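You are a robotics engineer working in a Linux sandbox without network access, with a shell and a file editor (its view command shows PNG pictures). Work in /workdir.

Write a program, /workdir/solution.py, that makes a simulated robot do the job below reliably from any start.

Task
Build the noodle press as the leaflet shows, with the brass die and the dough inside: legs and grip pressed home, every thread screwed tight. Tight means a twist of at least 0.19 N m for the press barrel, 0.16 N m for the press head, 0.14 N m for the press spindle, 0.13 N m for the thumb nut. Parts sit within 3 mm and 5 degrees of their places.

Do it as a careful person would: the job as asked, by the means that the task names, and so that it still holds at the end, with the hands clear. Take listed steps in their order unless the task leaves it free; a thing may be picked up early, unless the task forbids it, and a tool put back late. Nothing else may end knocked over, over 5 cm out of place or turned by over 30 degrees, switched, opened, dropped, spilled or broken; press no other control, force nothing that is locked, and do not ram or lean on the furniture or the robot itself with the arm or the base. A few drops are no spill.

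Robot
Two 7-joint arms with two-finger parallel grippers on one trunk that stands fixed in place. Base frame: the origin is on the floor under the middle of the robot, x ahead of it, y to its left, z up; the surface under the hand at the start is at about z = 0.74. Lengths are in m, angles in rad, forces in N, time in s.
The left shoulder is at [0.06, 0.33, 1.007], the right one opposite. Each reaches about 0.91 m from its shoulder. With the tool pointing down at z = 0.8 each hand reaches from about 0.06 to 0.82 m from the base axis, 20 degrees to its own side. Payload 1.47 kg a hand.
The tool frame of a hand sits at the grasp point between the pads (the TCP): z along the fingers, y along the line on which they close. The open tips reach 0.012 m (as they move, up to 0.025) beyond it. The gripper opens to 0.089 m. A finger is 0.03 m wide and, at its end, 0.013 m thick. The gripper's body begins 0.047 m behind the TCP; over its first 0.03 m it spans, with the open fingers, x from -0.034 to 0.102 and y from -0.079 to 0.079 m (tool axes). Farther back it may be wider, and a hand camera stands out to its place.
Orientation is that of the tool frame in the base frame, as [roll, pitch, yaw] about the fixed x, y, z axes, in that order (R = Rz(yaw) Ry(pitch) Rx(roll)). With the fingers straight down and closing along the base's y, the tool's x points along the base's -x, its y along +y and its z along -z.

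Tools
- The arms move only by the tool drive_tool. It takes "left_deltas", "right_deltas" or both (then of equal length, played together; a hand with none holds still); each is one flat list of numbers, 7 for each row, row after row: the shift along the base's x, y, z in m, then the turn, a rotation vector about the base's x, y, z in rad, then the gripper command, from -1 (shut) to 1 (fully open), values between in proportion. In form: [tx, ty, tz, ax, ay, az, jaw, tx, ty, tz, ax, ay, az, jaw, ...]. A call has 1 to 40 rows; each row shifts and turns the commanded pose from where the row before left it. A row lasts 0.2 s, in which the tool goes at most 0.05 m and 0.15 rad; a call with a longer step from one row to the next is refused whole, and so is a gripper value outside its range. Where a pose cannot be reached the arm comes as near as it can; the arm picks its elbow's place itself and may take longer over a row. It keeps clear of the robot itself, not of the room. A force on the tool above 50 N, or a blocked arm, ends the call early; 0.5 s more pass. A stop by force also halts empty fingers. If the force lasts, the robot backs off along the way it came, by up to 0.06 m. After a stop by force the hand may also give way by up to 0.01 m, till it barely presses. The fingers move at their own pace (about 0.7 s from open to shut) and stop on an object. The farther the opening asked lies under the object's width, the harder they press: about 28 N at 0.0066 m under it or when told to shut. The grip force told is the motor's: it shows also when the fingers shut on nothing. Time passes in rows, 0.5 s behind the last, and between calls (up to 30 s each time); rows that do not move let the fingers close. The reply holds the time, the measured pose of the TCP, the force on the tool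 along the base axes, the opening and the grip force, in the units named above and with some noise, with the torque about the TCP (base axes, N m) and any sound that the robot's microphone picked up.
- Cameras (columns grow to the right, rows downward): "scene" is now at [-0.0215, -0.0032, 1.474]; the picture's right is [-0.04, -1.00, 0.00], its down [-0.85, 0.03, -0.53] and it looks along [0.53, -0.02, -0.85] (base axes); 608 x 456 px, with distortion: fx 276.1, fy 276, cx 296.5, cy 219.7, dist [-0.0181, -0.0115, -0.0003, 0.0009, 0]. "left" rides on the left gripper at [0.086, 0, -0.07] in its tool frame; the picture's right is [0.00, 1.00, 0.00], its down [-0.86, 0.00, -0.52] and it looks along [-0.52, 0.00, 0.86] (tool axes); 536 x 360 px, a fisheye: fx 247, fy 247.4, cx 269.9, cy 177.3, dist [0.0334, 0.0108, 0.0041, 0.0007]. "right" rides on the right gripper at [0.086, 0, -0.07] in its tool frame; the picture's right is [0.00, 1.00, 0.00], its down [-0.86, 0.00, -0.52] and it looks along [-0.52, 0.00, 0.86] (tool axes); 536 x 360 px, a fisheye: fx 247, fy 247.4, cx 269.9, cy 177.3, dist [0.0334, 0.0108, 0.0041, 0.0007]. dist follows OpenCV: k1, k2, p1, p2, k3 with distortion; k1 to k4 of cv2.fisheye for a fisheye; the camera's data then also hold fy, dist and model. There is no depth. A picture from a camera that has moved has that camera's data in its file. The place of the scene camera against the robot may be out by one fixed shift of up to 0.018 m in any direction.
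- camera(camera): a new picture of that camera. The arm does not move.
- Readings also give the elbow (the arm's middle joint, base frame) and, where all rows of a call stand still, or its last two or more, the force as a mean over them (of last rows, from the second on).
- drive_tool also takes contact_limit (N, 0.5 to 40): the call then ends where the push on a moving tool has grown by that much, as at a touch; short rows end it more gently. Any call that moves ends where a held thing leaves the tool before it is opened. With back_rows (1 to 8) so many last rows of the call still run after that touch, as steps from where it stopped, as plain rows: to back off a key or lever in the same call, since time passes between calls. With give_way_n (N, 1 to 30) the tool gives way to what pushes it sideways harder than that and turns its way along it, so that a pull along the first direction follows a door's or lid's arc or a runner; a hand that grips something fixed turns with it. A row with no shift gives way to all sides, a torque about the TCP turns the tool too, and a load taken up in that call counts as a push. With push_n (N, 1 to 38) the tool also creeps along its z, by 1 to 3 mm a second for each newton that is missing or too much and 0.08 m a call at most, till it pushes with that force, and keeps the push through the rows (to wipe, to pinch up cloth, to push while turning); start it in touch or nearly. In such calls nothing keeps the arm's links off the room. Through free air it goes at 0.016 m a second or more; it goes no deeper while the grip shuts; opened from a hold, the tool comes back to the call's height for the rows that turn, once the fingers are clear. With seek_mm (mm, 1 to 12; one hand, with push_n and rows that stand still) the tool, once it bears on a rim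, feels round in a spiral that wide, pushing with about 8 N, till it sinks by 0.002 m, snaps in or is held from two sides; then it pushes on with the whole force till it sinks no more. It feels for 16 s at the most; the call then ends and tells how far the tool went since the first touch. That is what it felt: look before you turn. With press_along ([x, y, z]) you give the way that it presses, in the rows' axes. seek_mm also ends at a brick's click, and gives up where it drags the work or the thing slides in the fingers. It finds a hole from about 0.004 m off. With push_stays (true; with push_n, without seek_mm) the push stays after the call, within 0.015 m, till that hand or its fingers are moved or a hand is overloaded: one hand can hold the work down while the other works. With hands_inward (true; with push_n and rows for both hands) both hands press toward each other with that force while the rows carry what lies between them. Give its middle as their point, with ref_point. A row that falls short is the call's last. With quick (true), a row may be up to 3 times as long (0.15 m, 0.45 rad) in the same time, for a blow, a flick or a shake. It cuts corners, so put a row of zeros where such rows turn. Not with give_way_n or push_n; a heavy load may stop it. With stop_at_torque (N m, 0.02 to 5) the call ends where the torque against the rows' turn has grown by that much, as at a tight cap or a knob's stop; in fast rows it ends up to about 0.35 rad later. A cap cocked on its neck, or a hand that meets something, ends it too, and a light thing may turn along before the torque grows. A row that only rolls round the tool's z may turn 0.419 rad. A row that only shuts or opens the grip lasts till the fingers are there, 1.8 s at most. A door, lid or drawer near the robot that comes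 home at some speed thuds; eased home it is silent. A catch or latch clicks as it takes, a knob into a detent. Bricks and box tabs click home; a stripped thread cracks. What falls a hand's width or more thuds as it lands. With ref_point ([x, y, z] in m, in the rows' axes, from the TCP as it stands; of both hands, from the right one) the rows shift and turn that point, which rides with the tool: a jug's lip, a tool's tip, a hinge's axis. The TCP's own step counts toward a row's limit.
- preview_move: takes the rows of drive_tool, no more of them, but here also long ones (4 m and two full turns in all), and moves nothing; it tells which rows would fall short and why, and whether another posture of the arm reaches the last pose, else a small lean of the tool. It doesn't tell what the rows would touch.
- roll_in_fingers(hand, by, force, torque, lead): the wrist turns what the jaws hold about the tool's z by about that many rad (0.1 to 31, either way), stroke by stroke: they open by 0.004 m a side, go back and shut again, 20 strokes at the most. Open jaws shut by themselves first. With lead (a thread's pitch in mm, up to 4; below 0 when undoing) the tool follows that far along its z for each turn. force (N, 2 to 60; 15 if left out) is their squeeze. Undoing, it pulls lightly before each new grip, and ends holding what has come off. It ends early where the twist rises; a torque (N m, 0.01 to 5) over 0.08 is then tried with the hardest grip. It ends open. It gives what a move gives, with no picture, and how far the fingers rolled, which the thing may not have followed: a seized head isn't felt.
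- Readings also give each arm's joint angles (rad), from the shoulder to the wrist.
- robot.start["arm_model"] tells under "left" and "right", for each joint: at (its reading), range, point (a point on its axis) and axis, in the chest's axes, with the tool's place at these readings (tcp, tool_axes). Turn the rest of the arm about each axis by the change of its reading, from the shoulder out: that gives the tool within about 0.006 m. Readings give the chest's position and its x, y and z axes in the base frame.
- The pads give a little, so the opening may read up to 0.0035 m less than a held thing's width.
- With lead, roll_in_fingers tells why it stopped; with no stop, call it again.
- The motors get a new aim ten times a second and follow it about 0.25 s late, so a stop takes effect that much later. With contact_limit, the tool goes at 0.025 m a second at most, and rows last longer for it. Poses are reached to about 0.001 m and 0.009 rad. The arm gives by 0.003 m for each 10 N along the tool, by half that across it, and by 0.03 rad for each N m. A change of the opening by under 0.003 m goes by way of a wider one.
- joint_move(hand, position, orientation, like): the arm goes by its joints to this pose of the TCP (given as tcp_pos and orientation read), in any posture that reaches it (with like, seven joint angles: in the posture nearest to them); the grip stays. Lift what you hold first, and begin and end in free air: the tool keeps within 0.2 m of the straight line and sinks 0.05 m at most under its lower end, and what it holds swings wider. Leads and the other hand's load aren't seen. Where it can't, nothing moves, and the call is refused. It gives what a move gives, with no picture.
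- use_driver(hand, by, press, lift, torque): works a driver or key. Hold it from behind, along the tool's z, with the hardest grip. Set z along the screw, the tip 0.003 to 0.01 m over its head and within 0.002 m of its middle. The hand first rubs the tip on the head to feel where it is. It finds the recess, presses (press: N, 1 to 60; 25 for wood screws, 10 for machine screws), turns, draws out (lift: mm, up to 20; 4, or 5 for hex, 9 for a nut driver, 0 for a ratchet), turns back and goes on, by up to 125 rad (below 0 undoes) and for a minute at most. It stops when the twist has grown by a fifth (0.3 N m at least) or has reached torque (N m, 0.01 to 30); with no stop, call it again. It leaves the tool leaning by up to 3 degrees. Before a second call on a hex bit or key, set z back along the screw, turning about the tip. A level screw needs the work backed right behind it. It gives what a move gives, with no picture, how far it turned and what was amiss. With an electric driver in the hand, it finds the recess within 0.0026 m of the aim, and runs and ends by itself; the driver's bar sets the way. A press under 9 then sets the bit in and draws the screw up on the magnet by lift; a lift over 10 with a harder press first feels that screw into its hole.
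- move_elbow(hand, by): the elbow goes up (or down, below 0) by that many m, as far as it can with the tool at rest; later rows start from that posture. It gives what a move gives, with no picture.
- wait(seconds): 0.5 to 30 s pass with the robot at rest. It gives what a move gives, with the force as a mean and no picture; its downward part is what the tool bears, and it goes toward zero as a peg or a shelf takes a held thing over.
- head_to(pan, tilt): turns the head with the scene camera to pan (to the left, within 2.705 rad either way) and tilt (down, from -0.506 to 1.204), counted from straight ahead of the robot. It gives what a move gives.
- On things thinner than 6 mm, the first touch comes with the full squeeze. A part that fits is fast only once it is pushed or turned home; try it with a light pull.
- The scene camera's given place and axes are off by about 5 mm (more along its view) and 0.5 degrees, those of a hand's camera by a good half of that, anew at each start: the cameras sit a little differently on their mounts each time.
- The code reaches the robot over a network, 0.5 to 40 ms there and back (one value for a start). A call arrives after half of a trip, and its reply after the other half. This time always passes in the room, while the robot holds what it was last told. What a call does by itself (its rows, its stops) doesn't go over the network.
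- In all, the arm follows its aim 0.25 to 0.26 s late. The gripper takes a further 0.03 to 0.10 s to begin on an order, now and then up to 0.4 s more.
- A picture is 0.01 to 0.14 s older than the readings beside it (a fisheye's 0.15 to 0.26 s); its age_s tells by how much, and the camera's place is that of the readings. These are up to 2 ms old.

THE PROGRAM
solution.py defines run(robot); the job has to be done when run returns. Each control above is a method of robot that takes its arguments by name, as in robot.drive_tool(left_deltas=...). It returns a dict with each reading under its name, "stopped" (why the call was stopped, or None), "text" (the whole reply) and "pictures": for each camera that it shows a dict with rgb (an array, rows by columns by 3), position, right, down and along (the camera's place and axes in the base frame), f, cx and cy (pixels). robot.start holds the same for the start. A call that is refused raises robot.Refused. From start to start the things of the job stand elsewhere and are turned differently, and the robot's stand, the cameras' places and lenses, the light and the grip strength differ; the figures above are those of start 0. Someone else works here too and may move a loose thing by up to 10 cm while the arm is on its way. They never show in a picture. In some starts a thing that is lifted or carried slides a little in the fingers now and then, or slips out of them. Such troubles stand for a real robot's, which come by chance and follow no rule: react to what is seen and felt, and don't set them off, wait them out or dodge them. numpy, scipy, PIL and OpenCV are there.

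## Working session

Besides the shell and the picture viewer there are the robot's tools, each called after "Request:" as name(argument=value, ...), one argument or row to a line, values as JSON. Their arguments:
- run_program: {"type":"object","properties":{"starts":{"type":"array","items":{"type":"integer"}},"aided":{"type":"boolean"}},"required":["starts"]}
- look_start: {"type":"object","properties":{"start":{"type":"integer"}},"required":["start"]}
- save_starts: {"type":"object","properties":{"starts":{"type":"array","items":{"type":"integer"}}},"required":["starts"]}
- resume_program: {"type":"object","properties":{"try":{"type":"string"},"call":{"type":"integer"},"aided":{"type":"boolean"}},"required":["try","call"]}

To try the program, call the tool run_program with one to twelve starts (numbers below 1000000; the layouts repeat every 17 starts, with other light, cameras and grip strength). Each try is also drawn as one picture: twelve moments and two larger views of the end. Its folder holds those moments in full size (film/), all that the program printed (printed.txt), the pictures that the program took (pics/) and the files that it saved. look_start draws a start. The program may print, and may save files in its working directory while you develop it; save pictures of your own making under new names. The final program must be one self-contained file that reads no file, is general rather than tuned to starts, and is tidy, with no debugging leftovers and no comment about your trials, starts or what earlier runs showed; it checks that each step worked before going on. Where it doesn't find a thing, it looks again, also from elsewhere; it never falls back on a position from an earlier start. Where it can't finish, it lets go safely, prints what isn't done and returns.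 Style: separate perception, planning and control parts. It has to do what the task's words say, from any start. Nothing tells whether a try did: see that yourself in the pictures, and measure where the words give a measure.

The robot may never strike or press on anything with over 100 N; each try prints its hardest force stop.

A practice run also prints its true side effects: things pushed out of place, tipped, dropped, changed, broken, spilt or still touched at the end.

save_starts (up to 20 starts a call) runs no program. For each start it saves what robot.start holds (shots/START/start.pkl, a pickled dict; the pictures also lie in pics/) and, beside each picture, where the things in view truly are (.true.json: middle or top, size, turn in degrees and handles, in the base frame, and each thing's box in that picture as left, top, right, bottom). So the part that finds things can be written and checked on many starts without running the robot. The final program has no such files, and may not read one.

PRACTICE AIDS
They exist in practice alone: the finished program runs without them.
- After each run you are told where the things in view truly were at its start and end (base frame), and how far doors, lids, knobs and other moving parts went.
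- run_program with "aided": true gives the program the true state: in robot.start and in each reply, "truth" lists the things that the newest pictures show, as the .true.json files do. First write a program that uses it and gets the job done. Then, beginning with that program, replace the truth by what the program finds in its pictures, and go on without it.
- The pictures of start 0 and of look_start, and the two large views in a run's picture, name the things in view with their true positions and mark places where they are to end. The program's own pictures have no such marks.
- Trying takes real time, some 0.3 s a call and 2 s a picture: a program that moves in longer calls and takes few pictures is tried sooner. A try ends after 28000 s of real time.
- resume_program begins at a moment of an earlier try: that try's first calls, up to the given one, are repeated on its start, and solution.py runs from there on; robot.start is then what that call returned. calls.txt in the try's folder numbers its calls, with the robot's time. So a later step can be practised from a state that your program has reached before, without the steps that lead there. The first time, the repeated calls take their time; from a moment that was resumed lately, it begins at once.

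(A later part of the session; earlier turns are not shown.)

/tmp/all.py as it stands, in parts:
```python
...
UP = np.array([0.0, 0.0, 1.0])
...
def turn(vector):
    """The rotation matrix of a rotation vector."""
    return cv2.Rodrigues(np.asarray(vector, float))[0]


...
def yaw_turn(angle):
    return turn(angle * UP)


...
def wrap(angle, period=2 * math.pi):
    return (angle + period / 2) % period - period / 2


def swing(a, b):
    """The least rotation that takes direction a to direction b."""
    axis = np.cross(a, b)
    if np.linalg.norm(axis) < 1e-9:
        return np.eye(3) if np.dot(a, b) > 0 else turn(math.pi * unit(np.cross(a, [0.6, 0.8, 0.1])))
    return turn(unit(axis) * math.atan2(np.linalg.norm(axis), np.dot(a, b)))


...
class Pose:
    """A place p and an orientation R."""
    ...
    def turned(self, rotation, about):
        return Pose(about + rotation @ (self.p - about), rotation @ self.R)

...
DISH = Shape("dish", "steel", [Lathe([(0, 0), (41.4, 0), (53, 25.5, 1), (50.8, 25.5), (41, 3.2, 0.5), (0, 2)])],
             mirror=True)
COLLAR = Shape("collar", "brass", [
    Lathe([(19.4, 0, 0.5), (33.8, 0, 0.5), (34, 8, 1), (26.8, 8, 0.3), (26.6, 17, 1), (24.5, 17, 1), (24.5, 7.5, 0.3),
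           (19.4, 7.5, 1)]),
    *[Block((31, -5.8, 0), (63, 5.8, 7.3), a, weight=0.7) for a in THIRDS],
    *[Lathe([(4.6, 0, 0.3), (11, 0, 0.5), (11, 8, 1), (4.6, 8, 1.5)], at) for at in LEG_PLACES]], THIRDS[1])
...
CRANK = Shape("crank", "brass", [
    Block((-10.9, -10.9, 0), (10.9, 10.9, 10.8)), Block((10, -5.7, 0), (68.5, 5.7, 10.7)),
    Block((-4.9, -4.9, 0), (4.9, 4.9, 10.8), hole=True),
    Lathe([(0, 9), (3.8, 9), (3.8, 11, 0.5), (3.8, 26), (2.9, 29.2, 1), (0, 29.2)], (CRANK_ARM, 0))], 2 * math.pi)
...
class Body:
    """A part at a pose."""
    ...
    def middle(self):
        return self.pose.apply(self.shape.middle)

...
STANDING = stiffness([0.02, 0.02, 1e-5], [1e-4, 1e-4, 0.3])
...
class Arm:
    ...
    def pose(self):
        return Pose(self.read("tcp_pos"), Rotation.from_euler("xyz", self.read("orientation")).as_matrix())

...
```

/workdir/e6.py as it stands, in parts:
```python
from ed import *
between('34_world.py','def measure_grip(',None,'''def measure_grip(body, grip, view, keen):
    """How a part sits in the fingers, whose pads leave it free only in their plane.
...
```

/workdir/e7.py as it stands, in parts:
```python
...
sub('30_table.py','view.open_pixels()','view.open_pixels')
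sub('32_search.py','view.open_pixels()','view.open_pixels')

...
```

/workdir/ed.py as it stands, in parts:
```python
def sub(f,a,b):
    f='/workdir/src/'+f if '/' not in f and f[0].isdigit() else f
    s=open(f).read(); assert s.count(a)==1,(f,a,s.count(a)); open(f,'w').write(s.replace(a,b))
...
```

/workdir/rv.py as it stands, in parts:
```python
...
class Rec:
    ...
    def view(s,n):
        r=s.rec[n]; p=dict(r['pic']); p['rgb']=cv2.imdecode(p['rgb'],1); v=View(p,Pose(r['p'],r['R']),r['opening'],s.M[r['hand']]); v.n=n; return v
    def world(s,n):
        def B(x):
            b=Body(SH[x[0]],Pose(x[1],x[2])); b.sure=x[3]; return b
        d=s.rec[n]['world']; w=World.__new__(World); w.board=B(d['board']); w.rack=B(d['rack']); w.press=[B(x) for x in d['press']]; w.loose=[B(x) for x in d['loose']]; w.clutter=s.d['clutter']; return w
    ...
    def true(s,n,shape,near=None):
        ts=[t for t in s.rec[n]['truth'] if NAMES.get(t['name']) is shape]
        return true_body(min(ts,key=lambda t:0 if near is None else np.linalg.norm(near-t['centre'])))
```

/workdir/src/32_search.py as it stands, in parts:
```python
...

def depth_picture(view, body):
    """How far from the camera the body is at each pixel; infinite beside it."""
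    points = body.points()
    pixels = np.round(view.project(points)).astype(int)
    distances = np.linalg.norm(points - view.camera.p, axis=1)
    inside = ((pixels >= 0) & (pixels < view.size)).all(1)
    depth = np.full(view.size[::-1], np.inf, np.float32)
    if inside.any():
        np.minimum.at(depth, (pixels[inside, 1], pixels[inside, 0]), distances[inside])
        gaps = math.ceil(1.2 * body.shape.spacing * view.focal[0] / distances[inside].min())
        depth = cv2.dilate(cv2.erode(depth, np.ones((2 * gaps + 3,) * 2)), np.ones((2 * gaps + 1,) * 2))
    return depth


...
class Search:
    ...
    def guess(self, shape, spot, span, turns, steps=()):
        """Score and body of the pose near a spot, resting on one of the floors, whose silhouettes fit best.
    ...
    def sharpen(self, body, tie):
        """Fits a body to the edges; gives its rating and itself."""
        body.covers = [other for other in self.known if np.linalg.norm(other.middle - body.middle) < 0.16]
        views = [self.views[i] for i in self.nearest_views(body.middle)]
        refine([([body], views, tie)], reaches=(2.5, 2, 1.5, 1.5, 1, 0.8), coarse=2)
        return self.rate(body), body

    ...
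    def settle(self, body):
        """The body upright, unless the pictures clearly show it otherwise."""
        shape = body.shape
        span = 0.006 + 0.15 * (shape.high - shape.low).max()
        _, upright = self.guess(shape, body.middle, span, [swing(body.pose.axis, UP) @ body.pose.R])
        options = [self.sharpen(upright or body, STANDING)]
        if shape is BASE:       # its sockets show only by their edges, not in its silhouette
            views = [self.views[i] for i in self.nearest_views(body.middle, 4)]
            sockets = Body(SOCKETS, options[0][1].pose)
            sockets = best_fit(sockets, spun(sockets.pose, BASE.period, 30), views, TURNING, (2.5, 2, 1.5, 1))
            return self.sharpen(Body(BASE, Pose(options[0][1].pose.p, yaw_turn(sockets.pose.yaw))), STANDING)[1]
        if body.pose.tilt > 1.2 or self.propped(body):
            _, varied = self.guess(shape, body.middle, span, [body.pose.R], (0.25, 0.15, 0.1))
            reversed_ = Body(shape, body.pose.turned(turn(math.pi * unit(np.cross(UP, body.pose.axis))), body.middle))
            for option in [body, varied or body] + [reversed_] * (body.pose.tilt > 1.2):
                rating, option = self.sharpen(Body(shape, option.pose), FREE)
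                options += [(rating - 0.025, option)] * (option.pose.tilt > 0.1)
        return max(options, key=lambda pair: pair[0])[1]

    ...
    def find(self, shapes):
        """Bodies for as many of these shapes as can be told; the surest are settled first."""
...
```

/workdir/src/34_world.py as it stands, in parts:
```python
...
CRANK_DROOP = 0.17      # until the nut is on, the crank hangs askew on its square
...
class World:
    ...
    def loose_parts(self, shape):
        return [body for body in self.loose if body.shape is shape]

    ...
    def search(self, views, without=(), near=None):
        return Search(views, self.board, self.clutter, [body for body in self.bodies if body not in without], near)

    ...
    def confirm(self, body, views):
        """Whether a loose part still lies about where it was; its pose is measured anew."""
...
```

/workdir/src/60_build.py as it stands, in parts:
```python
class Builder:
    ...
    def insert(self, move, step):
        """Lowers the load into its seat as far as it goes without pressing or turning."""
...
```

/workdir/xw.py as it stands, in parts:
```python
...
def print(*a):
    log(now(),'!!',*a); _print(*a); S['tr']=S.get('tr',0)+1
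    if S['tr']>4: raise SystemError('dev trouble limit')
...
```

```bash
cd /workdir; cat src/60_build.py
```

```text
class Builder:
    """Carries out the leaflet's steps."""

    ATTEMPTS = 6
    TWIST_MARGIN = 1.5
    # Where the left hand stands for a survey: x, y and the bearing in which it looks. The right hand mirrors it.
    SURVEYS = ([(0.36, 0.44, -1.57), (0.58, 0.42, -1.57), (0.60, 0.20, 1.57), (0.36, 0.18, 1.57), (0.38, 0.10, -1.57),
                (0.55, 0.08, -1.57)],
               [(0.33, 0.40, 0.6), (0.58, 0.44, -2.4), (0.60, 0.25, 2.4), (0.42, 0.26, -0.8), (0.33, 0.12, 0.5),
                (0.56, 0.10, 3.0)])

    def __init__(self, robot):
        self.link = Link(robot)
        self.arms = [Arm(self.link, hand) for hand in HANDS]
        self.world = self.planner = None
        self.surveys = 0
        self.last_seen = None       # where a part that has gone astray was last known to be

    def build(self):
        done = 0
        try:
            self.get_to_know_table()
            for step in STEPS:
                self.carry_out(step)
                done += 1
        except Trouble as trouble:
            print(f"Stopping: {trouble}.")
        self.stand_clear()
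        if done < len(STEPS):
            print("Not fitted:", ", ".join(step.shape.name for step in STEPS[done:]))
        else:
            print("The noodle press is built.")

    # Moving about

    def travel(self, arm, goal, opening=None):
        """Parks the other hand, and brings this one to a pose."""
        self.make_way(arm)
        self.move(arm, goal, arm.opening if opening is None else opening)

    def move(self, arm, goal, opening):
        """Brings a hand to a pose, over the things in between; an empty one opens as asked on its way down."""
        ups, across, downs = self.planner.route(arm, goal, opening)
        rise, fall = ([pose for pose, _, _ in stations] for stations in (ups, downs))
        legs = [([pose for pose, _ in self.planner.sweep(arm.kinematics, start, end)[1:-1]] + [last], end)
                for (_, start, _), (last, end, _) in zip(across, across[1:])]
        if arm.load:
            arm.glide(*rise, *[pose for poses, _ in legs for pose in poses], *fall, speed=0.7)
            return
        if rise:
            arm.glide(*rise, rest=0)
        for poses, angles in legs:
            try:
                arm.swing_to(poses[-1], angles)
            except Refusal:
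                arm.glide(*poses)
        arm.asked = opening
        if fall or abs(opening - arm.opening) > 0.004:
            arm.glide(*fall, goal)

    def check_reached(self, arm, goal):
        """Where an arm has stopped short of a pose, it is not sent there again."""
        if np.linalg.norm(arm.pose.p - goal.p) > 0.008 or np.linalg.norm(rotvec(arm.pose.R @ goal.R.T)) > 0.1:
            self.planner.shortfalls.append((arm.kinematics, goal))
            raise Trouble(f"the {arm.hand} arm does not get there")

    def make_way(self, arm):
        for other in self.arms:
            if other is not arm:
                self.park(other)

    def park(self, arm):
        if arm.parked:
            return
        if self.planner:
            self.move(arm, arm.parking, arm.opening)
        else:
            arm.swing_to(arm.parking, arm.parked_angles)

    def stand_clear(self):
        """Puts down whatever is still held and parks both hands."""
        for arm in sorted(self.arms, key=lambda arm: not arm.load):
            with contextlib.suppress(Trouble):
                self.free_hand(arm)
            try:
                self.park(arm)
            except Trouble:
                with contextlib.suppress(Trouble):
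                    arm.glide(arm.pose.raised(0.08), speed=0.5)

    # Looking

    def survey(self):
        """Pictures of the whole table from both hands, from other places than the last time."""
        views = []
        places = self.SURVEYS[self.surveys % len(self.SURVEYS)]
        self.surveys += 1
        for arm in [arm for arm in self.arms if not arm.load]:
            self.make_way(arm)
            for x, y, bearing in places:
                pose = Pose([x, arm.side * y, 1.05], pointing_down(arm.side * bearing))
                if self.planner:
                    pose = self.planner.clear_above(arm, pose, WIDEST)
                    if not pose:
                        continue
                    self.travel(arm, pose, WIDEST)
                else:
                    angles = arm.kinematics.solve(pose)
                    if angles is None:
                        continue
                    with contextlib.suppress(Refusal):
                        arm.swing_to(pose, angles)
                views.append(arm.look())
        return views

    def get_to_know_table(self):
        views = self.survey()
        try:
            self.world = World(views)
        except Trouble:
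            self.world = World(views + self.survey())
        self.planner = Planner(self.world, self.arms)
        for arm in reversed(self.arms):
            views += self.look_round(self.world.press[0].pose.p, arm)
        self.world.calibrate(views)

    def look_round(self, place, arm=None):
        """Close pictures of a place from several sides."""
        arm, views = arm or self.planner.nearest_arm(place), []
        for pose in self.planner.lookouts(arm, place, WIDEST):
            self.travel(arm, pose, WIDEST)
            views.append(arm.look())
        return views

    def seek(self, shape):
        """Looks for a part that has gone astray: first where it was last, then all over the table."""
        place, self.last_seen = self.last_seen, None
        if place is not None and self.world.find_near(shape, self.look_round(place), place):
            return
        for _ in self.SURVEYS:
            self.world.revise(self.survey())
            if shape not in self.world.missing():
                return
        if not self.world.loose_parts(shape):
            raise Lost(f"the {shape.name} is not to be seen")

    # Taking a part

    def fetch(self, step):
        """Takes a step's part up, by a stop on the board if it lies badly or out of the right hand's reach."""
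        for _ in range(10):
            if step.shape in self.world.missing():
                self.seek(step.shape)
            bodies = self.world.loose_parts(step.shape)
            doubtful = [body for body in bodies if not body.sure]
            if doubtful:
                self.doubt(doubtful[0])
                continue
            move = self.planner.next_move(bodies, step)
            if not move:
                self.planner.shortfalls.clear()
                raise Trouble(f"no hand can bring the {step.shape.name} to its place")
            if not self.approach(move):
                self.doubt(move.body)
                continue
            self.take(move, step)
            if move.final:
                return move
            self.put_down(move.arm, move.target)
        raise Trouble(f"the {step.shape.name} does not stay where it was seen")

    def doubt(self, body):
        """Forgets a part's pose, so that it is looked for afresh."""
        self.world.loose.remove(body)
        self.last_seen = body.middle

    def approach(self, move):
        """Brings the open fingers round a part; false if a last look does not show it there."""
        arm, body, grasp = move.arm, move.body, move.grasp
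        above = backed(body.pose @ grasp.tool, grasp.standoff)
        self.travel(arm, above, grasp.opening)
        self.check_reached(arm, above)
        if not self.world.confirm(body, [arm.look()]):
            return False
        tool = body.pose @ grasp.tool
        arm.glide(backed(tool, grasp.standoff - 0.005), rest=0)
        touched = arm.drive(creep(tool.p - arm.pose.p, 0.004) + still(1), contact_limit=4)
        if np.linalg.norm(tool.p - arm.pose.p) < (0.003 if touched else 0.005):
            return True
        if touched:
            self.doubt(body)
            self.planner.failures.append(tool)
        else:
            self.planner.shortfalls.append((arm.kinematics, tool))
        arm.glide(backed(tool, grasp.standoff), speed=0.5)
        raise Trouble(f"the fingers do not get round the {body.shape.name}")

    def close_on(self, move):
        arm, body, grasp = move.arm, move.body, move.grasp
        arm.set_opening(0)
        if not -0.0045 < arm.opening - grasp.width < 0.005:
            self.doubt(body)
            self.planner.failures.append(arm.pose)
            arm.set_opening(grasp.opening)
            arm.glide(backed(arm.pose, grasp.standoff), speed=0.5)
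            raise Trouble(f"the fingers did not close on the {body.shape.name} as they should")
        planned = grasp.tool.inverse()
        arm.load, arm.grasp, arm.snapped = body, grasp, False
        arm.grip = planned.shifted((arm.pose.local(body.pose.p) - planned.p) * [1, 0, 1])
        self.world.loose.remove(body)

    def take(self, move, step):
        arm, body = move.arm, move.body
        self.close_on(move)
        if body.threaded:
            arm.roll(-2 * math.pi * (step.rest / MM / step.pitch + 1), step.pitch, 2 * self.TWIST_MARGIN * step.twist)
            body.threaded = False
        out = body.pose.axis if body.shape in SLENDER and body.pose.tilt < 0.8 else UP
        arm.glide(arm.pose.shifted(0.03 * out), speed=0.5, rest=0)

    def bring_over(self, arm, target, height, keen=False):
        """Carries the load over a target, and measures there how it sits in the fingers; gives the view."""
        above = arm.tool_for(target).raised(height)
        self.travel(arm, above)
        self.check_reached(arm, above)
        body, view = arm.load, arm.look()
        body.pose = arm.load_pose
        self.world.cover([body])
        arm.grip = measure_grip(body, arm.grip, view, keen or body.shape is DISH)
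        body.pose = arm.load_pose
        return view

    def let_go(self, arm):
        """Opens the fingers a little and draws them off the part."""
        body, arm.load = arm.load, None
        body.pose = arm.load_pose
        arm.set_opening(arm.grasp.loosened)
        arm.glide(backed(arm.pose, arm.grasp.standoff), speed=0.5)
        return body

    def put_down(self, arm, target):
        """Sets the load on the board."""
        self.bring_over(arm, target, 0.025)
        body = arm.load
        target = Pose(target.p, swing(body.pose.axis, target.axis) @ body.pose.R)
        arm.glide(arm.tool_for(target).raised(0.008), speed=0.5, rest=0)
        arm.drive(creep(-0.014 * UP, 0.002), contact_limit=2)
        self.let_go(arm)
        body.pose = resting(body.shape, np.r_[body.middle[:2], self.world.board.top[2]], target.R)
        body.sure = target.tilt < 0.02
        self.world.loose.append(body)

    def free_hand(self, arm):
        target = arm.load and self.planner.spot_for_load(arm)
        if target:
            self.put_down(arm, target)

    # Fitting a part

    def carry_out(self, step):
        """Does a step; after a mishap it frees the hands, looks at how things stand and tries again."""
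        for attempt in range(self.ATTEMPTS):
            try:
                if not (attempt and self.recover(step, attempt)):
                    self.fit(step)
                return
            except Lost:
                raise
            except Trouble as trouble:
                print(f"Fitting the {step.shape.name}: {trouble}.")
                if isinstance(trouble, Slip):
                    self.last_seen = np.r_[trouble.place[:2], TABLE + 0.03]
        raise Trouble(f"the {step.shape.name} could not be fitted")

    def recover(self, step, attempt):
        """True if the part turns out to lie in its place already."""
        for arm in self.arms:
            self.free_hand(arm)
            if arm.load:
                raise Lost(f"there is no room to put the {arm.load.shape.name} down")
        body = Body(step.shape, self.world.seat_of(step))
        if self.last_seen is not None and np.linalg.norm((self.last_seen - body.pose.p)[:2]) < 0.04:
            if step.joint == "let in" and self.tamp(self.planner.nearest_arm(body.top), body, step):
                return True
            seen = self.see_at_seat(body, step, self.look_round(body.middle))
            if seen and self.sits(seen, body) and step.joint == "laid" and body.shape is not CRANK:
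                self.world.press.append(body)
                return True
            if seen:
                self.world.loose.append(seen)
        if attempt % 2 == 0:
            self.world.revise(self.survey())
        return False

    def fit(self, step):
        move = self.fetch(step)
        arm = move.arm
        self.insert(move, step)
        if step.joint == "pressed":
            self.press_home(arm, step)
        if step.joint == "screwed":
            arm = self.screw_tight(move, step)
        body = self.let_go(arm)
        if not (step.joint == "let in" and self.tamp(arm, body, step)):
            self.check_fitted(body, step, [arm.look()])

    def insert(self, move, step):
        """Lowers the load into its seat as far as it goes without pressing or turning."""
        arm, body = move.arm, move.body
        target, hover, surveyed = move.target, step.entry - step.rest + Planner.HOVER, False
        for attempt in range(3):
            view = self.bring_over(arm, target, hover, keen=attempt > 0)
            if not self.world.locate_press([view], [body]) and not surveyed:
                on_base, surveyed = self.world.press[0].pose.inverse() @ target, True
                self.world.find_press(self.survey())
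                view = self.bring_over(arm, self.world.press[0].pose @ on_base, hover)
                self.world.locate_press([view], [body])
            seat = self.world.seat_of(step, [view], [body])
            R = swing(body.pose.axis, UP) @ body.pose.R
            if body.shape in FITTING_TURN:
                R = yaw_turn(-wrap(Pose(R=R).yaw - seat.yaw, FITTING_TURN[body.shape])) @ R
            target = Pose(seat.p + step.rest * UP, R)
            above = step.entry - step.rest + 0.005
            arm.glide(arm.tool_for(target).raised(above), speed=0.5, rest=0)
            beyond = 0.0 if step.joint == "let in" else 0.004
            touched = arm.drive(creep(-(above + beyond) * UP, 0.002), give_way_n=2, contact_limit=5)
            if body.shape is DISH:      # held by its rim, it bears no push; the ring on the base guides it in
                return
            if touched and not arm.snapped and arm.load_pose.p[2] > target.p[2] + 0.002:
                arm.drive(still(4), push_n=8, seek_mm=3, press_along=[0, 0, -1])
            if arm.snapped or arm.load_pose.p[2] < target.p[2] + 0.003:
                return
            arm.glide(arm.pose.raised(0.015), speed=0.4, rest=0)
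        raise Trouble("it does not go in")

    def tamp(self, arm, body, step):
        """Nudges a part down the barrel with the shut fingertips; true if they feel its top at the right height."""
        body.pose = self.world.seat_of(step)
        R = swing(arm.pose.axis, -UP) @ arm.pose.R
        on_top = Pose(body.top + tip_reach(0) * UP, R)
        outside = Pose(self.world.fitted(BARREL).top + (tip_reach(0) + 0.03) * UP, R)
        self.travel(arm, outside, 0.0)
        for x, y in (0, 0), (0.005, 0), (-0.005, 0), (0, 0.006), (0, -0.006), (0, 0):
            arm.glide(on_top.shifted(R @ [x, y, 0]).raised(0.02), speed=0.5)
            arm.drive(creep(-0.026 * UP, 0.002), contact_limit=5)
            if arm.pose.p[2] > on_top.p[2] + 0.0015:
                arm.drive(still(4), push_n=12)
            excess = arm.pose.p[2] - on_top.p[2]
            arm.glide(arm.pose.raised(0.02 - excess), speed=0.5, rest=0)
            if excess < 0.0015:
                break
        arm.glide(outside, speed=0.5)
        if -0.004 < excess < 0.0015 or excess > 0 and body.shape is DOUGH:      # the piston may yet right the dough
            self.world.press.append(body)
        return body in self.world.press

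    def press_home(self, arm, step):
        """Pushes until the part is heard to snap in; failing that, it must hold against a light pull."""
        for force in (10, 13, 16):
            if not arm.snapped:
                arm.drive(still(4), push_n=force, press_along=[0, 0, -1])
        if not arm.snapped:
            arm.drive(creep(0.006 * UP, 0.002))
            if not arm.drive(creep((step.entry + 0.005) * UP, 0.002), contact_limit=3):
                raise Trouble("it does not snap home")

    def screw_tight(self, move, step):
        """Turns the part until it twice bears the twist asked for; gives the arm that holds it."""
        arm, body = move.arm, move.body
        seat = self.world.seat_of(step)
        if arm.pose.axis[2] > -math.cos(0.1):
            self.let_go(arm)
            body.pose, body.sure = seat.raised(step.rest), True
            self.world.loose.append(body)
            move = self.planner.regrasp(body)
            if not move or not self.approach(move):
                raise Trouble("it cannot be gripped along its axis")
            self.close_on(move)
            arm = move.arm
        on_seat = Pose(seat.p + Grasp(body.shape, PINCHES[body.shape][0]).tool.p, swing(arm.pose.axis, -UP) @ arm.pose.R)
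        turns, tight = 0.0, 0
        while turns < step.rest / MM / step.pitch + 4:
            if turns or np.linalg.norm((arm.pose.p - on_seat.p)[:2]) > 0.002:
                arm.asked = arm.grasp.loosened
                arm.drive(still(not turns))
                arm.glide(on_seat.raised(max(0.0, step.rest - turns * step.pitch * MM) * (not tight)))
            rolled, stopped = arm.roll(0.6 if tight else 4 * math.pi, step.pitch, self.TWIST_MARGIN * step.twist)
            turns += rolled / (2 * math.pi) + 0.01
            tight = tight + 1 if stopped else 0
            if tight == 2:
                body.threaded = True
                return arm
        self.let_go(arm)
        raise Trouble("its thread does not take")

    # Checking

    def see_at_seat(self, body, step, views):
        """The part as the views show it at its seat, or None; the body itself is put where it ought to be."""
        self.world.locate_press(views, [body])
        seat = self.world.seat_of(step)
        body.pose = Pose(seat.p, yaw_turn(Pose(R=swing(body.pose.axis, UP) @ body.pose.R).yaw))
        seen = self.world.measure_fitted(body, step, views)
        seen.sure, seen.threaded = True, body.threaded
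        return seen if seen.support > 0.3 else None

    @staticmethod
    def sits(seen, body):
        aside, above = np.linalg.norm((seen.middle - body.middle)[:2]), abs(seen.middle[2] - body.middle[2])
        if body.shape is CRANK:
            return above < 0.008 and seen.pose.tilt < CRANK_DROOP + 0.09
        return aside < 0.0027 and above < (0.0015 if body.shape is DISH else 0.0025) and seen.pose.tilt < 0.07

    def check_fitted(self, body, step, views):
        """Looks whether the part sits in its place; from then on it counts as a part of the press."""
        seen = self.see_at_seat(body, step, views)
        if not (seen and self.sits(seen, body)) or body.shape is SPINDLE:
            self.world.loose.append(body)
            try:
                views = views + self.look_round(body.top)
            finally:
                self.world.loose.remove(body)
            seen = self.see_at_seat(body, step, views)
        if not seen:
            self.last_seen = body.middle
            raise Trouble("it is not to be seen in its place")
        if not self.sits(seen, body):
            self.world.loose.append(seen)
            raise Trouble("it does not sit down in its place")
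        self.world.press.append(body)
        if body.shape is SPINDLE:
            self.world.measure_turn(body, views, np.arange(6) * SPINDLE.period / 6)
        if body.shape is NUT:
            self.world.measure_turn(self.world.fitted(CRANK), views, (-0.1, -0.05, 0.0, 0.05, 0.1))


def run(robot):
    Builder(robot).build()
```

```bash
cd /workdir; cat rv.py; cat lg.py; cat an.py; cat ed.py; grep -n -i "collar" runs/026_start34/log.txt | cut -c1-220
```

```text
"""replay of recorded views"""
from ds import *
import glob as _g
SH={s.name:s for s in LOOSE_PARTS+[RACK,BOARD]}
class Rec:
    def __init__(s,run,S):
        d=pickle.load(open(f'/workdir/runs/{run:03d}_start{S}/rec.pkl','rb')); s.d=d; s.rec=d['rec']; s.M={}
        for h,(p,R,g) in d['mounts'].items(): m=s.M[h]=Mount(); m.fix=Pose(p,R); m.green=g
    def view(s,n):
        r=s.rec[n]; p=dict(r['pic']); p['rgb']=cv2.imdecode(p['rgb'],1); v=View(p,Pose(r['p'],r['R']),r['opening'],s.M[r['hand']]); v.n=n; return v
    def world(s,n):
        def B(x):
            b=Body(SH[x[0]],Pose(x[1],x[2])); b.sure=x[3]; return b
        d=s.rec[n]['world']; w=World.__new__(World); w.board=B(d['board']); w.rack=B(d['rack']); w.press=[B(x) for x in d['press']]; w.loose=[B(x) for x in d['loose']]; w.clutter=s.d['clutter']; return w
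    def load(s,n):
        l=s.rec[n]['load']; return l and Body(SH[l[0]],Pose(l[1],l[2]))
    def true(s,n,shape,near=None):
        ts=[t for t in s.rec[n]['truth'] if NAMES.get(t['name']) is shape]
        return true_body(min(ts,key=lambda t:0 if near is None else np.linalg.norm(near-t['centre'])))
import sys,re,glob
# lg.py run start [from] [to] : compact log
run,S=int(sys.argv[1]),sys.argv[2]; a=float(sys.argv[3]) if len(sys.argv)>3 else 0; b=float(sys.argv[4]) if len(sys.argv)>4 else 1e9
t=0
for l in open(f'runs/{run:03d}_start{S}/log.txt'):
    m=re.match(r'\s*(\d+) ',l)
    if m: t=int(m.group(1))
    if not a<=t<=b: continue
    if len(sys.argv)<6 and re.search(r"'contact_limit': 4\} .* w [\d.]+ $| note v|press v\S+ True|fingers rolled: 12.566 \| strokes: 6$",l.rstrip('\n')): continue
    l=re.sub(r'\s+',' ',l).replace('tilt 0/0','').replace("{'give_way_n': 2, 'contact_limit': 5}",'ins').replace('stopped in row','row').replace(' hand)',')')
    l=re.sub(r"\{'by': ([-\d.]{1,5})[^}]*\}",r'by\1',l)
    print(l[:220])
import sys,re,glob
run=int(sys.argv[1])
for d in sorted(glob.glob(f'runs/{run:03d}_*')):
    if len(sys.argv)>2 and d.split('start')[1] not in sys.argv[2:]: continue
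    print('##',d); name=''
    try: L=open(d+'/log.txt').read().split('\n')
    except: continue
    for l in L:
        l=re.sub(r'\s+',' ',l)
        m=re.search(r'== (.*?) (left|right) (\w+)',l)
        if m: name=m.group(1)
        big=False
        e=re.search(r'(fitted|confirm|press|turn) v.*err\[([^\]]*)\]',l)
        if e and max(abs(float(x)) for x in e.group(2).split())>1.8: big=True
        t=re.search(r'fitted.* tilt \d+/(\d+)',l)
        if t and int(t.group(1))>3 and name!='crank': big=True
        if big or re.search(r'!!|False|seek_mm|heard: (?!snap|click)|RELAY|out of reach|FIND v(?!0)|END|Traceback|force',l.replace("'force'",'')) or 'SLID' in l and name!='dish':
            print('  ',name,'|',l[:190])
def sub(f,a,b):
    f='/workdir/src/'+f if '/' not in f and f[0].isdigit() else f
    s=open(f).read(); assert s.count(a)==1,(f,a,s.count(a)); open(f,'w').write(s.replace(a,b))
def between(f,a,b,new):
    f='/workdir/src/'+f if '/' not in f and f[0].isdigit() else f
    s=open(f).read(); assert s.count(a)==1,(f,a,s.count(a)); i=s.index(a); j=s.index(b,i) if b else len(s); open(f,'w').write(s[:i]+new+s[j:])
44: 209 #102 == collar left final c-0.7 lean0 depth0 aside0 [0.48  0.158 0.758] -> [ 0.43  -0.03   0.837] real 493
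45:    216 confirm v30 collar False s0.73 err[ 14.6 -67.6   0.5] tilt 0/0 dyaw -1.3
46:    228 FIND v31,32,33 ['collar'] -> 1
47:        collar s0.56 [0.466 0.226 0.758] sure err[-0.3  0.   0.5] tilt 0/0 dyaw -5.2
48: 228 #114 == collar left final c-0.7 lean0 depth0 aside0 [0.466 0.226 0.758] -> [ 0.43  -0.03   0.837] real 522
49:    234 confirm v34 collar True s0.56 err[-0.1  0.6  0.5] tilt 0/0 dyaw -5.0
61:    277 fitted v37 collar s0.61 shown 480 dz-0.1 tilt0 err[ 0.6 -0.5 -0.1] tilt 0/0 dyaw -5.2
```

```bash
cd /workdir; cat g7.py; cat g2.py; cat g1.py; grep -h "collar" runs/02[3-6]_start*/log.txt | grep -v "==" | cut -c1-170 | head -70
```

```text
from rv import *
ims=[]
for S,n in ((28,42),(27,None),(41,None),(50,None)):
    R=Rec(26,S)
    n=n or [i for i,r in enumerate(R.rec) if r['load'] and r['load'][0]=='piston'][0]
    v=R.view(n); b=R.load(n); R.world(n).cover([b])
    ims+= [overlay(v,[b],size=400,draw=False),overlay(v,[b],size=400)]
sheet(ims,4)
from rv import *
import sys
from multiprocessing import Pool
def job(S):
    R=Rec(25,S); out=[]
    for n,r in enumerate(R.rec):
        if r['where'][-1]=='approach' or r['where'][-2]=='approach':
            v=R.view(n); w=R.world(n)
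            body=min(w.loose,key=lambda b:np.linalg.norm(np.cross(b.middle-v.tool.p,v.tool.axis)))
            def test(body):
                search, standing = w.search([v], [body]), body.pose.tilt < 0.02
                starts = [Body(body.shape, body.pose), standing and search.guess(body.shape, body.middle, 0.01, [body.pose.R])[1]]
                rating, seen = max((search.sharpen(start, STANDING if standing else PROPPED) for start in starts if start), key=lambda pair: pair[0] + pair[1].support)
                return rating,seen
            rating,seen=test(body)
            t=R.true(n,body.shape,body.middle)
            s='rating %.2f s%.2f shown%.0f'%(rating,seen.support,seen.shown)
            # the same with the part thought to be elsewhere
            neg=[]; p0=body.pose; rng=np.random.default_rng(n)
            for k in range(3):
                a=rng.uniform(0,6.28); body.pose=p0.shifted((0.025+0.5*(body.shape.high-body.shape.low)[:2].min())*np.array([math.cos(a),math.sin(a),0]))
                r2,s2=test(body)
                if np.linalg.norm(s2.middle-body.middle)<0.012: neg.append('%.2f/%.2f'%(r2,s2.support))
            body.pose=p0
            out.append((body.shape.name,S,n,s,'err',((seen.middle-t.middle)*1e3).round(1),'neg',*neg))
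    return out
with Pool(2) as p: res=sum(p.map(job,[18,19,20,21,23,26,30,31]),[])
pickle.dump(res,open('g2.pkl','wb'))
for r in sorted(res,key=lambda r:r[:3]):
    if float(r[3].split()[1])<0.6 or any(float(x.split('/')[1])>0.33 for x in r[7:]): print(*r)
from rv import *
import sys
from multiprocessing import Pool
def job(S):
    R=Rec(25,S); out=[]
    for n,r in enumerate(R.rec):
        if r['load'] and 'bring_over' in r['where']:
            v=R.view(n); b=R.load(n); w=R.world(n); w.cover([b]); grip=v.tool.inverse()@b.pose
            tool=v.tool; play=0.06 if b.shape is DISH else 0.01
            tie=stiffness([0.001, 0.0005, 0.002], [play, 0.04, play], tool.R)
            seen=best_fit(b,[b.pose],[v],tie,(4,3,2,1.5,1,0.8))
            loc,tan,wt=b.outline(v)
            if len(loc)<5: continue
            m=Match(v,b,(loc,tan,wt),1)
            d=(m.slopes*(seen.pose.apply(loc)-b.pose.apply(loc))).sum(1)
            rms=math.sqrt((m.weights*d*d).sum()/m.weights.sum())
            t=R.true(n,b.shape,b.middle)
            mid=(b.shape.low+b.shape.high)/2
            out.append((b.shape.name,S,n,'s%.2f'%seen.support,'rms%.1f'%rms,'meas',(tool.R.T@(seen.middle-b.middle)*1e3).round(1),'%.0f'%np.degrees((tool.R.T@rotvec(seen.pose.R@b.pose.R.T))[1]),'true',(tool.R.T@(t.middle-b.middle)*1e3).round(1),'%.0f'%math.degrees(t.pose.tilt)))
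    return out
with Pool(2) as p: res=sum(p.map(job,[18,19,20,21,23,26,30,31]),[])
for r in sorted(res,key=lambda r:r[:3]): print(*r)
    211 confirm v31 collar True r0.83 err[-0.6 -0.2  0.5] tilt 0/0 dyaw 0.3
    228 fitted v34 collar s0.77 shown 517 dz1.2 tilt1 err[-0.  -1.1  1.3] tilt 1/0 dyaw -0.4
    259 confirm v39 collar True r0.71 err[-0.8  0.4  0.5] tilt 0/0 dyaw 0.4
    274 fitted v42 collar s0.75 shown 516 dz1.2 tilt0 err[-0.7  0.1  1.4] tilt 0/0 dyaw 0.3
2888 !! Not fitted: dish, collar, brass die, barrel, dough, piston, head, spindle, crank, thumb nut, grip
    195 confirm v31 collar True r0.70 err[-0.8 -0.1  0.5] tilt 0/0 dyaw 0.2
    210 fitted v34 collar s0.81 shown 518 dz1.2 tilt0 err[ 0.4 -0.7  1.2] tilt 0/0 dyaw -0.8
    248 confirm v33 collar True r0.69 err[-1.3 -0.1  0.5] tilt 0/0 dyaw -0.0
    263 fitted v36 collar s0.64 shown 517 dz1.7 tilt0 err[-0.5 -0.6  1.8] tilt 0/0 dyaw -0.2
    194 confirm v31 collar True r0.69 err[-0.6 -0.7  0.5] tilt 0/0 dyaw -0.6
    212 fitted v34 collar s0.78 shown 454 dz1.3 tilt1 err[-1.1 -0.5  1.4] tilt 1/0 dyaw -0.5
    224 confirm v30 collar True s0.78 err[-0.4  0.   0.5] tilt 0/0 dyaw 0.0
    239 fitted v32 collar s0.82 shown 507 dz0.2 tilt0 err[ 0.1 -0.9  0.3] tilt 0/0 dyaw -0.2
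    218 confirm v30 collar True s0.79 err[0.  0.2 0.5] tilt 0/0 dyaw 0.2
    234 fitted v32 collar s0.82 shown 519 dz-0.0 tilt0 err[0.1 0.4 0. ] tilt 0/0 dyaw 0.1
    222 confirm v30 collar True s0.75 err[-0.8 -0.4  0.5] tilt 0/0 dyaw 0.3
    238 fitted v32 collar s0.85 shown 513 dz0.2 tilt0 err[-0.8 -0.4  0.2] tilt 0/0 dyaw -0.1
    215 confirm v30 collar True s0.74 err[-0.2  0.1  0.5] tilt 0/0 dyaw 0.0
    230 fitted v32 collar s0.76 shown 509 dz0.5 tilt0 err[-0.3  0.3  0.5] tilt 0/0 dyaw 0.0
    228 confirm v33 collar True s0.77 err[-0.4  0.2  0.5] tilt 0/0 dyaw 0.2
    244 fitted v35 collar s0.75 shown 519 dz0.1 tilt0 err[0.1 0.5 0.1] tilt 0/0 dyaw -0.1
    219 confirm v30 collar True s0.75 err[0.9 0.2 0.5] tilt 0/0 dyaw -0.3
    235 fitted v32 collar s0.84 shown 438 dz-0.6 tilt0 err[ 0.3 -0.  -0.6] tilt 0/0 dyaw -0.4
    220 confirm v30 collar True s0.79 err[-0.6  0.3  0.5] tilt 0/0 dyaw -0.3
    235 fitted v32 collar s0.81 shown 510 dz0.6 tilt0 err[0.1 0.2 0.7] tilt 0/0 dyaw -0.1
    228 confirm v30 collar True s0.72 err[-0.5  0.5  0.5] tilt 0/0 dyaw 0.0
    244 fitted v32 collar s0.76 shown 467 dz-0.1 tilt1 err[ 0.   0.3 -0.1] tilt 1/0 dyaw 0.1
    226 confirm v33 collar False s0.78 err[-76.6 -19.7   0.5] tilt 0/0 dyaw -0.1
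    238 FIND v34,35,36 ['collar'] -> 1
        collar s0.76 [0.458 0.23  0.758] sure err[ 0.5 -0.   0.5] tilt 0/0 dyaw 0.1
    244 confirm v37 collar True s0.82 err[0.6 0.5 0.5] tilt 0/0 dyaw 0.3
    259 fitted v39 collar s0.84 shown 521 dz-0.2 tilt0 err[ 0.7  0.  -0.2] tilt 0/0 dyaw 0.3
    218 confirm v30 collar True s0.69 err[-0.2 -0.2  0.5] tilt 0/0 dyaw -0.3
    234 fitted v32 collar s0.75 shown 437 dz0.2 tilt1 err[-0.6  0.   0.2] tilt 1/0 dyaw -0.3
    216 confirm v30 collar True s0.79 err[-0.3  0.1  0.5] tilt 0/0 dyaw 0.3
    231 fitted v32 collar s0.81 shown 502 dz0.3 tilt0 err[0.1 0.4 0.3] tilt 0/0 dyaw -0.5
    230 confirm v34 collar True s0.77 err[-0.6 -0.3  0.5] tilt 0/0 dyaw 0.1
    259 fitted v36 collar s0.60 shown 505 dz0.6 tilt1 err[ 0.4 -0.5  0.6] tilt 1/0 dyaw -1.4
    216 confirm v30 collar False s0.73 err[ 14.6 -67.6   0.5] tilt 0/0 dyaw -1.3
    228 FIND v31,32,33 ['collar'] -> 1
        collar s0.56 [0.466 0.226 0.758] sure err[-0.3  0.   0.5] tilt 0/0 dyaw -5.2
    234 confirm v34 collar True s0.56 err[-0.1  0.6  0.5] tilt 0/0 dyaw -5.0
    277 fitted v37 collar s0.61 shown 480 dz-0.1 tilt0 err[ 0.6 -0.5 -0.1] tilt 0/0 dyaw -5.2
    217 confirm v30 collar True s0.79 err[0.6 0.9 0.5] tilt 0/0 dyaw -0.3
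    233 fitted v32 collar s0.78 shown 471 dz-0.5 tilt1 err[-0.  -0.6 -0.5] tilt 1/0 dyaw -0.1
    210 confirm v30 collar True s0.80 err[-0.4  0.3  0.5] tilt 0/0 dyaw 0.4
    225 fitted v32 collar s0.83 shown 518 dz-0.2 tilt0 err[ 0.2 -0.1 -0.1] tilt 0/0 dyaw -0.1
```

```bash
cd /workdir; export OMP_NUM_THREADS=1 OPENBLAS_NUM_THREADS=1
cat > /tmp/e1.py <<'E'
import sys; sys.path.insert(0,'/workdir')
from ed import *
sub('32_search.py','''def depth_picture(view, body):''','''def nudged(body):
    """Copies of a body to start fits from; one with arms is also turned a little, as like edges lie side by side."""
    angles = (0.0, -0.09, 0.09) if body.shape in (COLLAR, CRANK) else (0.0,)
    return [Body(body.shape, body.pose.turned(turn(angle * body.pose.axis), body.middle)) for angle in angles]


def depth_picture(view, body):''')
sub('32_search.py','''        options = [self.sharpen(upright or body, STANDING)]
''','''        options = [self.sharpen(start, STANDING) for start in nudged(upright or body)]
''')
sub('34_world.py','''        starts = [Body(body.shape, body.pose), standing and search.guess(body.shape, body.middle, 0.01, [body.pose.R])[1]]
''','''        starts = nudged(body) + [standing and search.guess(body.shape, body.middle, 0.01, [body.pose.R])[1]]
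''')
sub('60_build.py','''        body.pose = Pose(seat.p, yaw_turn(Pose(R=swing(body.pose.axis, UP) @ body.pose.R).yaw))
''','''        yaw = Pose(R=swing(body.pose.axis, UP) @ body.pose.R).yaw
        body.pose = Pose(seat.p, yaw_turn(yaw - wrap(yaw - seat.yaw, COLLAR.period) * (body.shape is COLLAR)))
''')
sub('60_build.py','''        aside, above = np.linalg.norm((seen.middle - body.middle)[:2]), abs(seen.middle[2] - body.middle[2])
        if body.shape is CRANK:
            return above < 0.008 and seen.pose.tilt < CRANK_DROOP + 0.09
        return aside < 0.0027 and above < (0.0015 if body.shape is DISH else 0.0025) and seen.pose.tilt < 0.07
''','''        aside, above = np.linalg.norm((seen.middle - body.middle)[:2]), seen.middle[2] - body.middle[2]
        if body.shape is CRANK:
            return abs(above) < 0.008 and seen.pose.tilt < CRANK_DROOP + 0.09
        return aside < 0.0027 and -0.004 < above < (0.0015 if body.shape is DISH else 0.0025) and seen.pose.tilt < 0.07
''')
E
python3 /tmp/e1.py; cat ds.py | head -40
cat > g8.py <<'E'
from rv import *
R=Rec(26,34)
w=R.world(31); views=[R.view(i) for i in (31,32,33)]
t=R.true(34,COLLAR)
print([b.shape.name for b in w.loose])
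f=w.search(views,[],np.array([0.48,0.158,0.758])).find([COLLAR])
for b in f: print(b.support,(b.middle-t.middle)*1e3,math.degrees(wrap(b.pose.yaw-t.pose.yaw,COLLAR.period)))
w=R.world(34); b=w.loose_parts(COLLAR)[0]; print(w.confirm(b,[R.view(34)]),b.support,math.degrees(wrap(b.pose.yaw-t.pose.yaw,COLLAR.period)))
E
python3 g8.py; sed -i 's/sheet(ims,4)/sheet(ims,n=4)/' g7.py; python3 g7.py
```

```text
from vt import *
NAMES={'press base':BASE,'noodle dish':DISH,'three-armed collar':COLLAR,'brass die':DIE,'rice dough':DOUGH,'piston':PISTON,'crank':CRANK,'press leg':LEG,'press barrel':BARREL,'press head':HEAD,'press spindle':SPINDLE,'thumb nut':NUT,'wooden grip':GRIP,'steel die':STEEL_DIE}
SEEDS=[102,103,104,105,107,108,111,113,115,116]
def load(S,phase='first',run='015'):
    rec=[r for r in pickle.load(open(f'/workdir/runs/{run}_start{S}/rec.pkl','rb')) if r['phase']==phase]
    M={h:Mount() for h in HANDS}; V=[]; T=[]
    for r in rec:
        r['pic']['rgb']=cv2.imdecode(r['pic']['rgb'],1)
        for t in r['truth']:
            if not any(u['name']==t['name'] and np.linalg.norm(np.array(u['centre'])-t['centre'])<0.02 for u in T): T.append(t)
        if r['hand']!='scene': V.append(View(r['pic'],Pose(r['p'],r['R']),r['opening'],M[r['hand']]))
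    return V,T,(rec[-1]['pic'] if rec else None)
def true_body(t):
    sh=NAMES[t['name']]; yaw=math.radians(t['yaw']); c=np.array(t['centre'])
    if sh in (BASE,COLLAR): yaw+=math.pi/2
    R=yaw_turn(yaw); mid=(sh.low+sh.high)/2
    b=Body(sh,Pose(c-R@mid,R)); b.t=t; return b
def true_fixed(T):
    out=[]
    for n,sh in (('green board',BOARD),('wooden block',RACK)):
        t=[t for t in T if t['name']==n][0]; out.append(Body(sh,Pose(np.array(t['centre'])-[0,0,sh.height/2],yaw_turn(math.radians(t['yaw']+90)))))
    return out
['spindle', 'head', 'piston', 'thumb nut', 'dough', 'barrel', 'brass die', 'crank', 'grip', 'steel die']
0.802807292591787 [-0.2542  0.0928  0.4825] 0.5855939599417376
True 0.8136201201662657 0.45089227488147426
```

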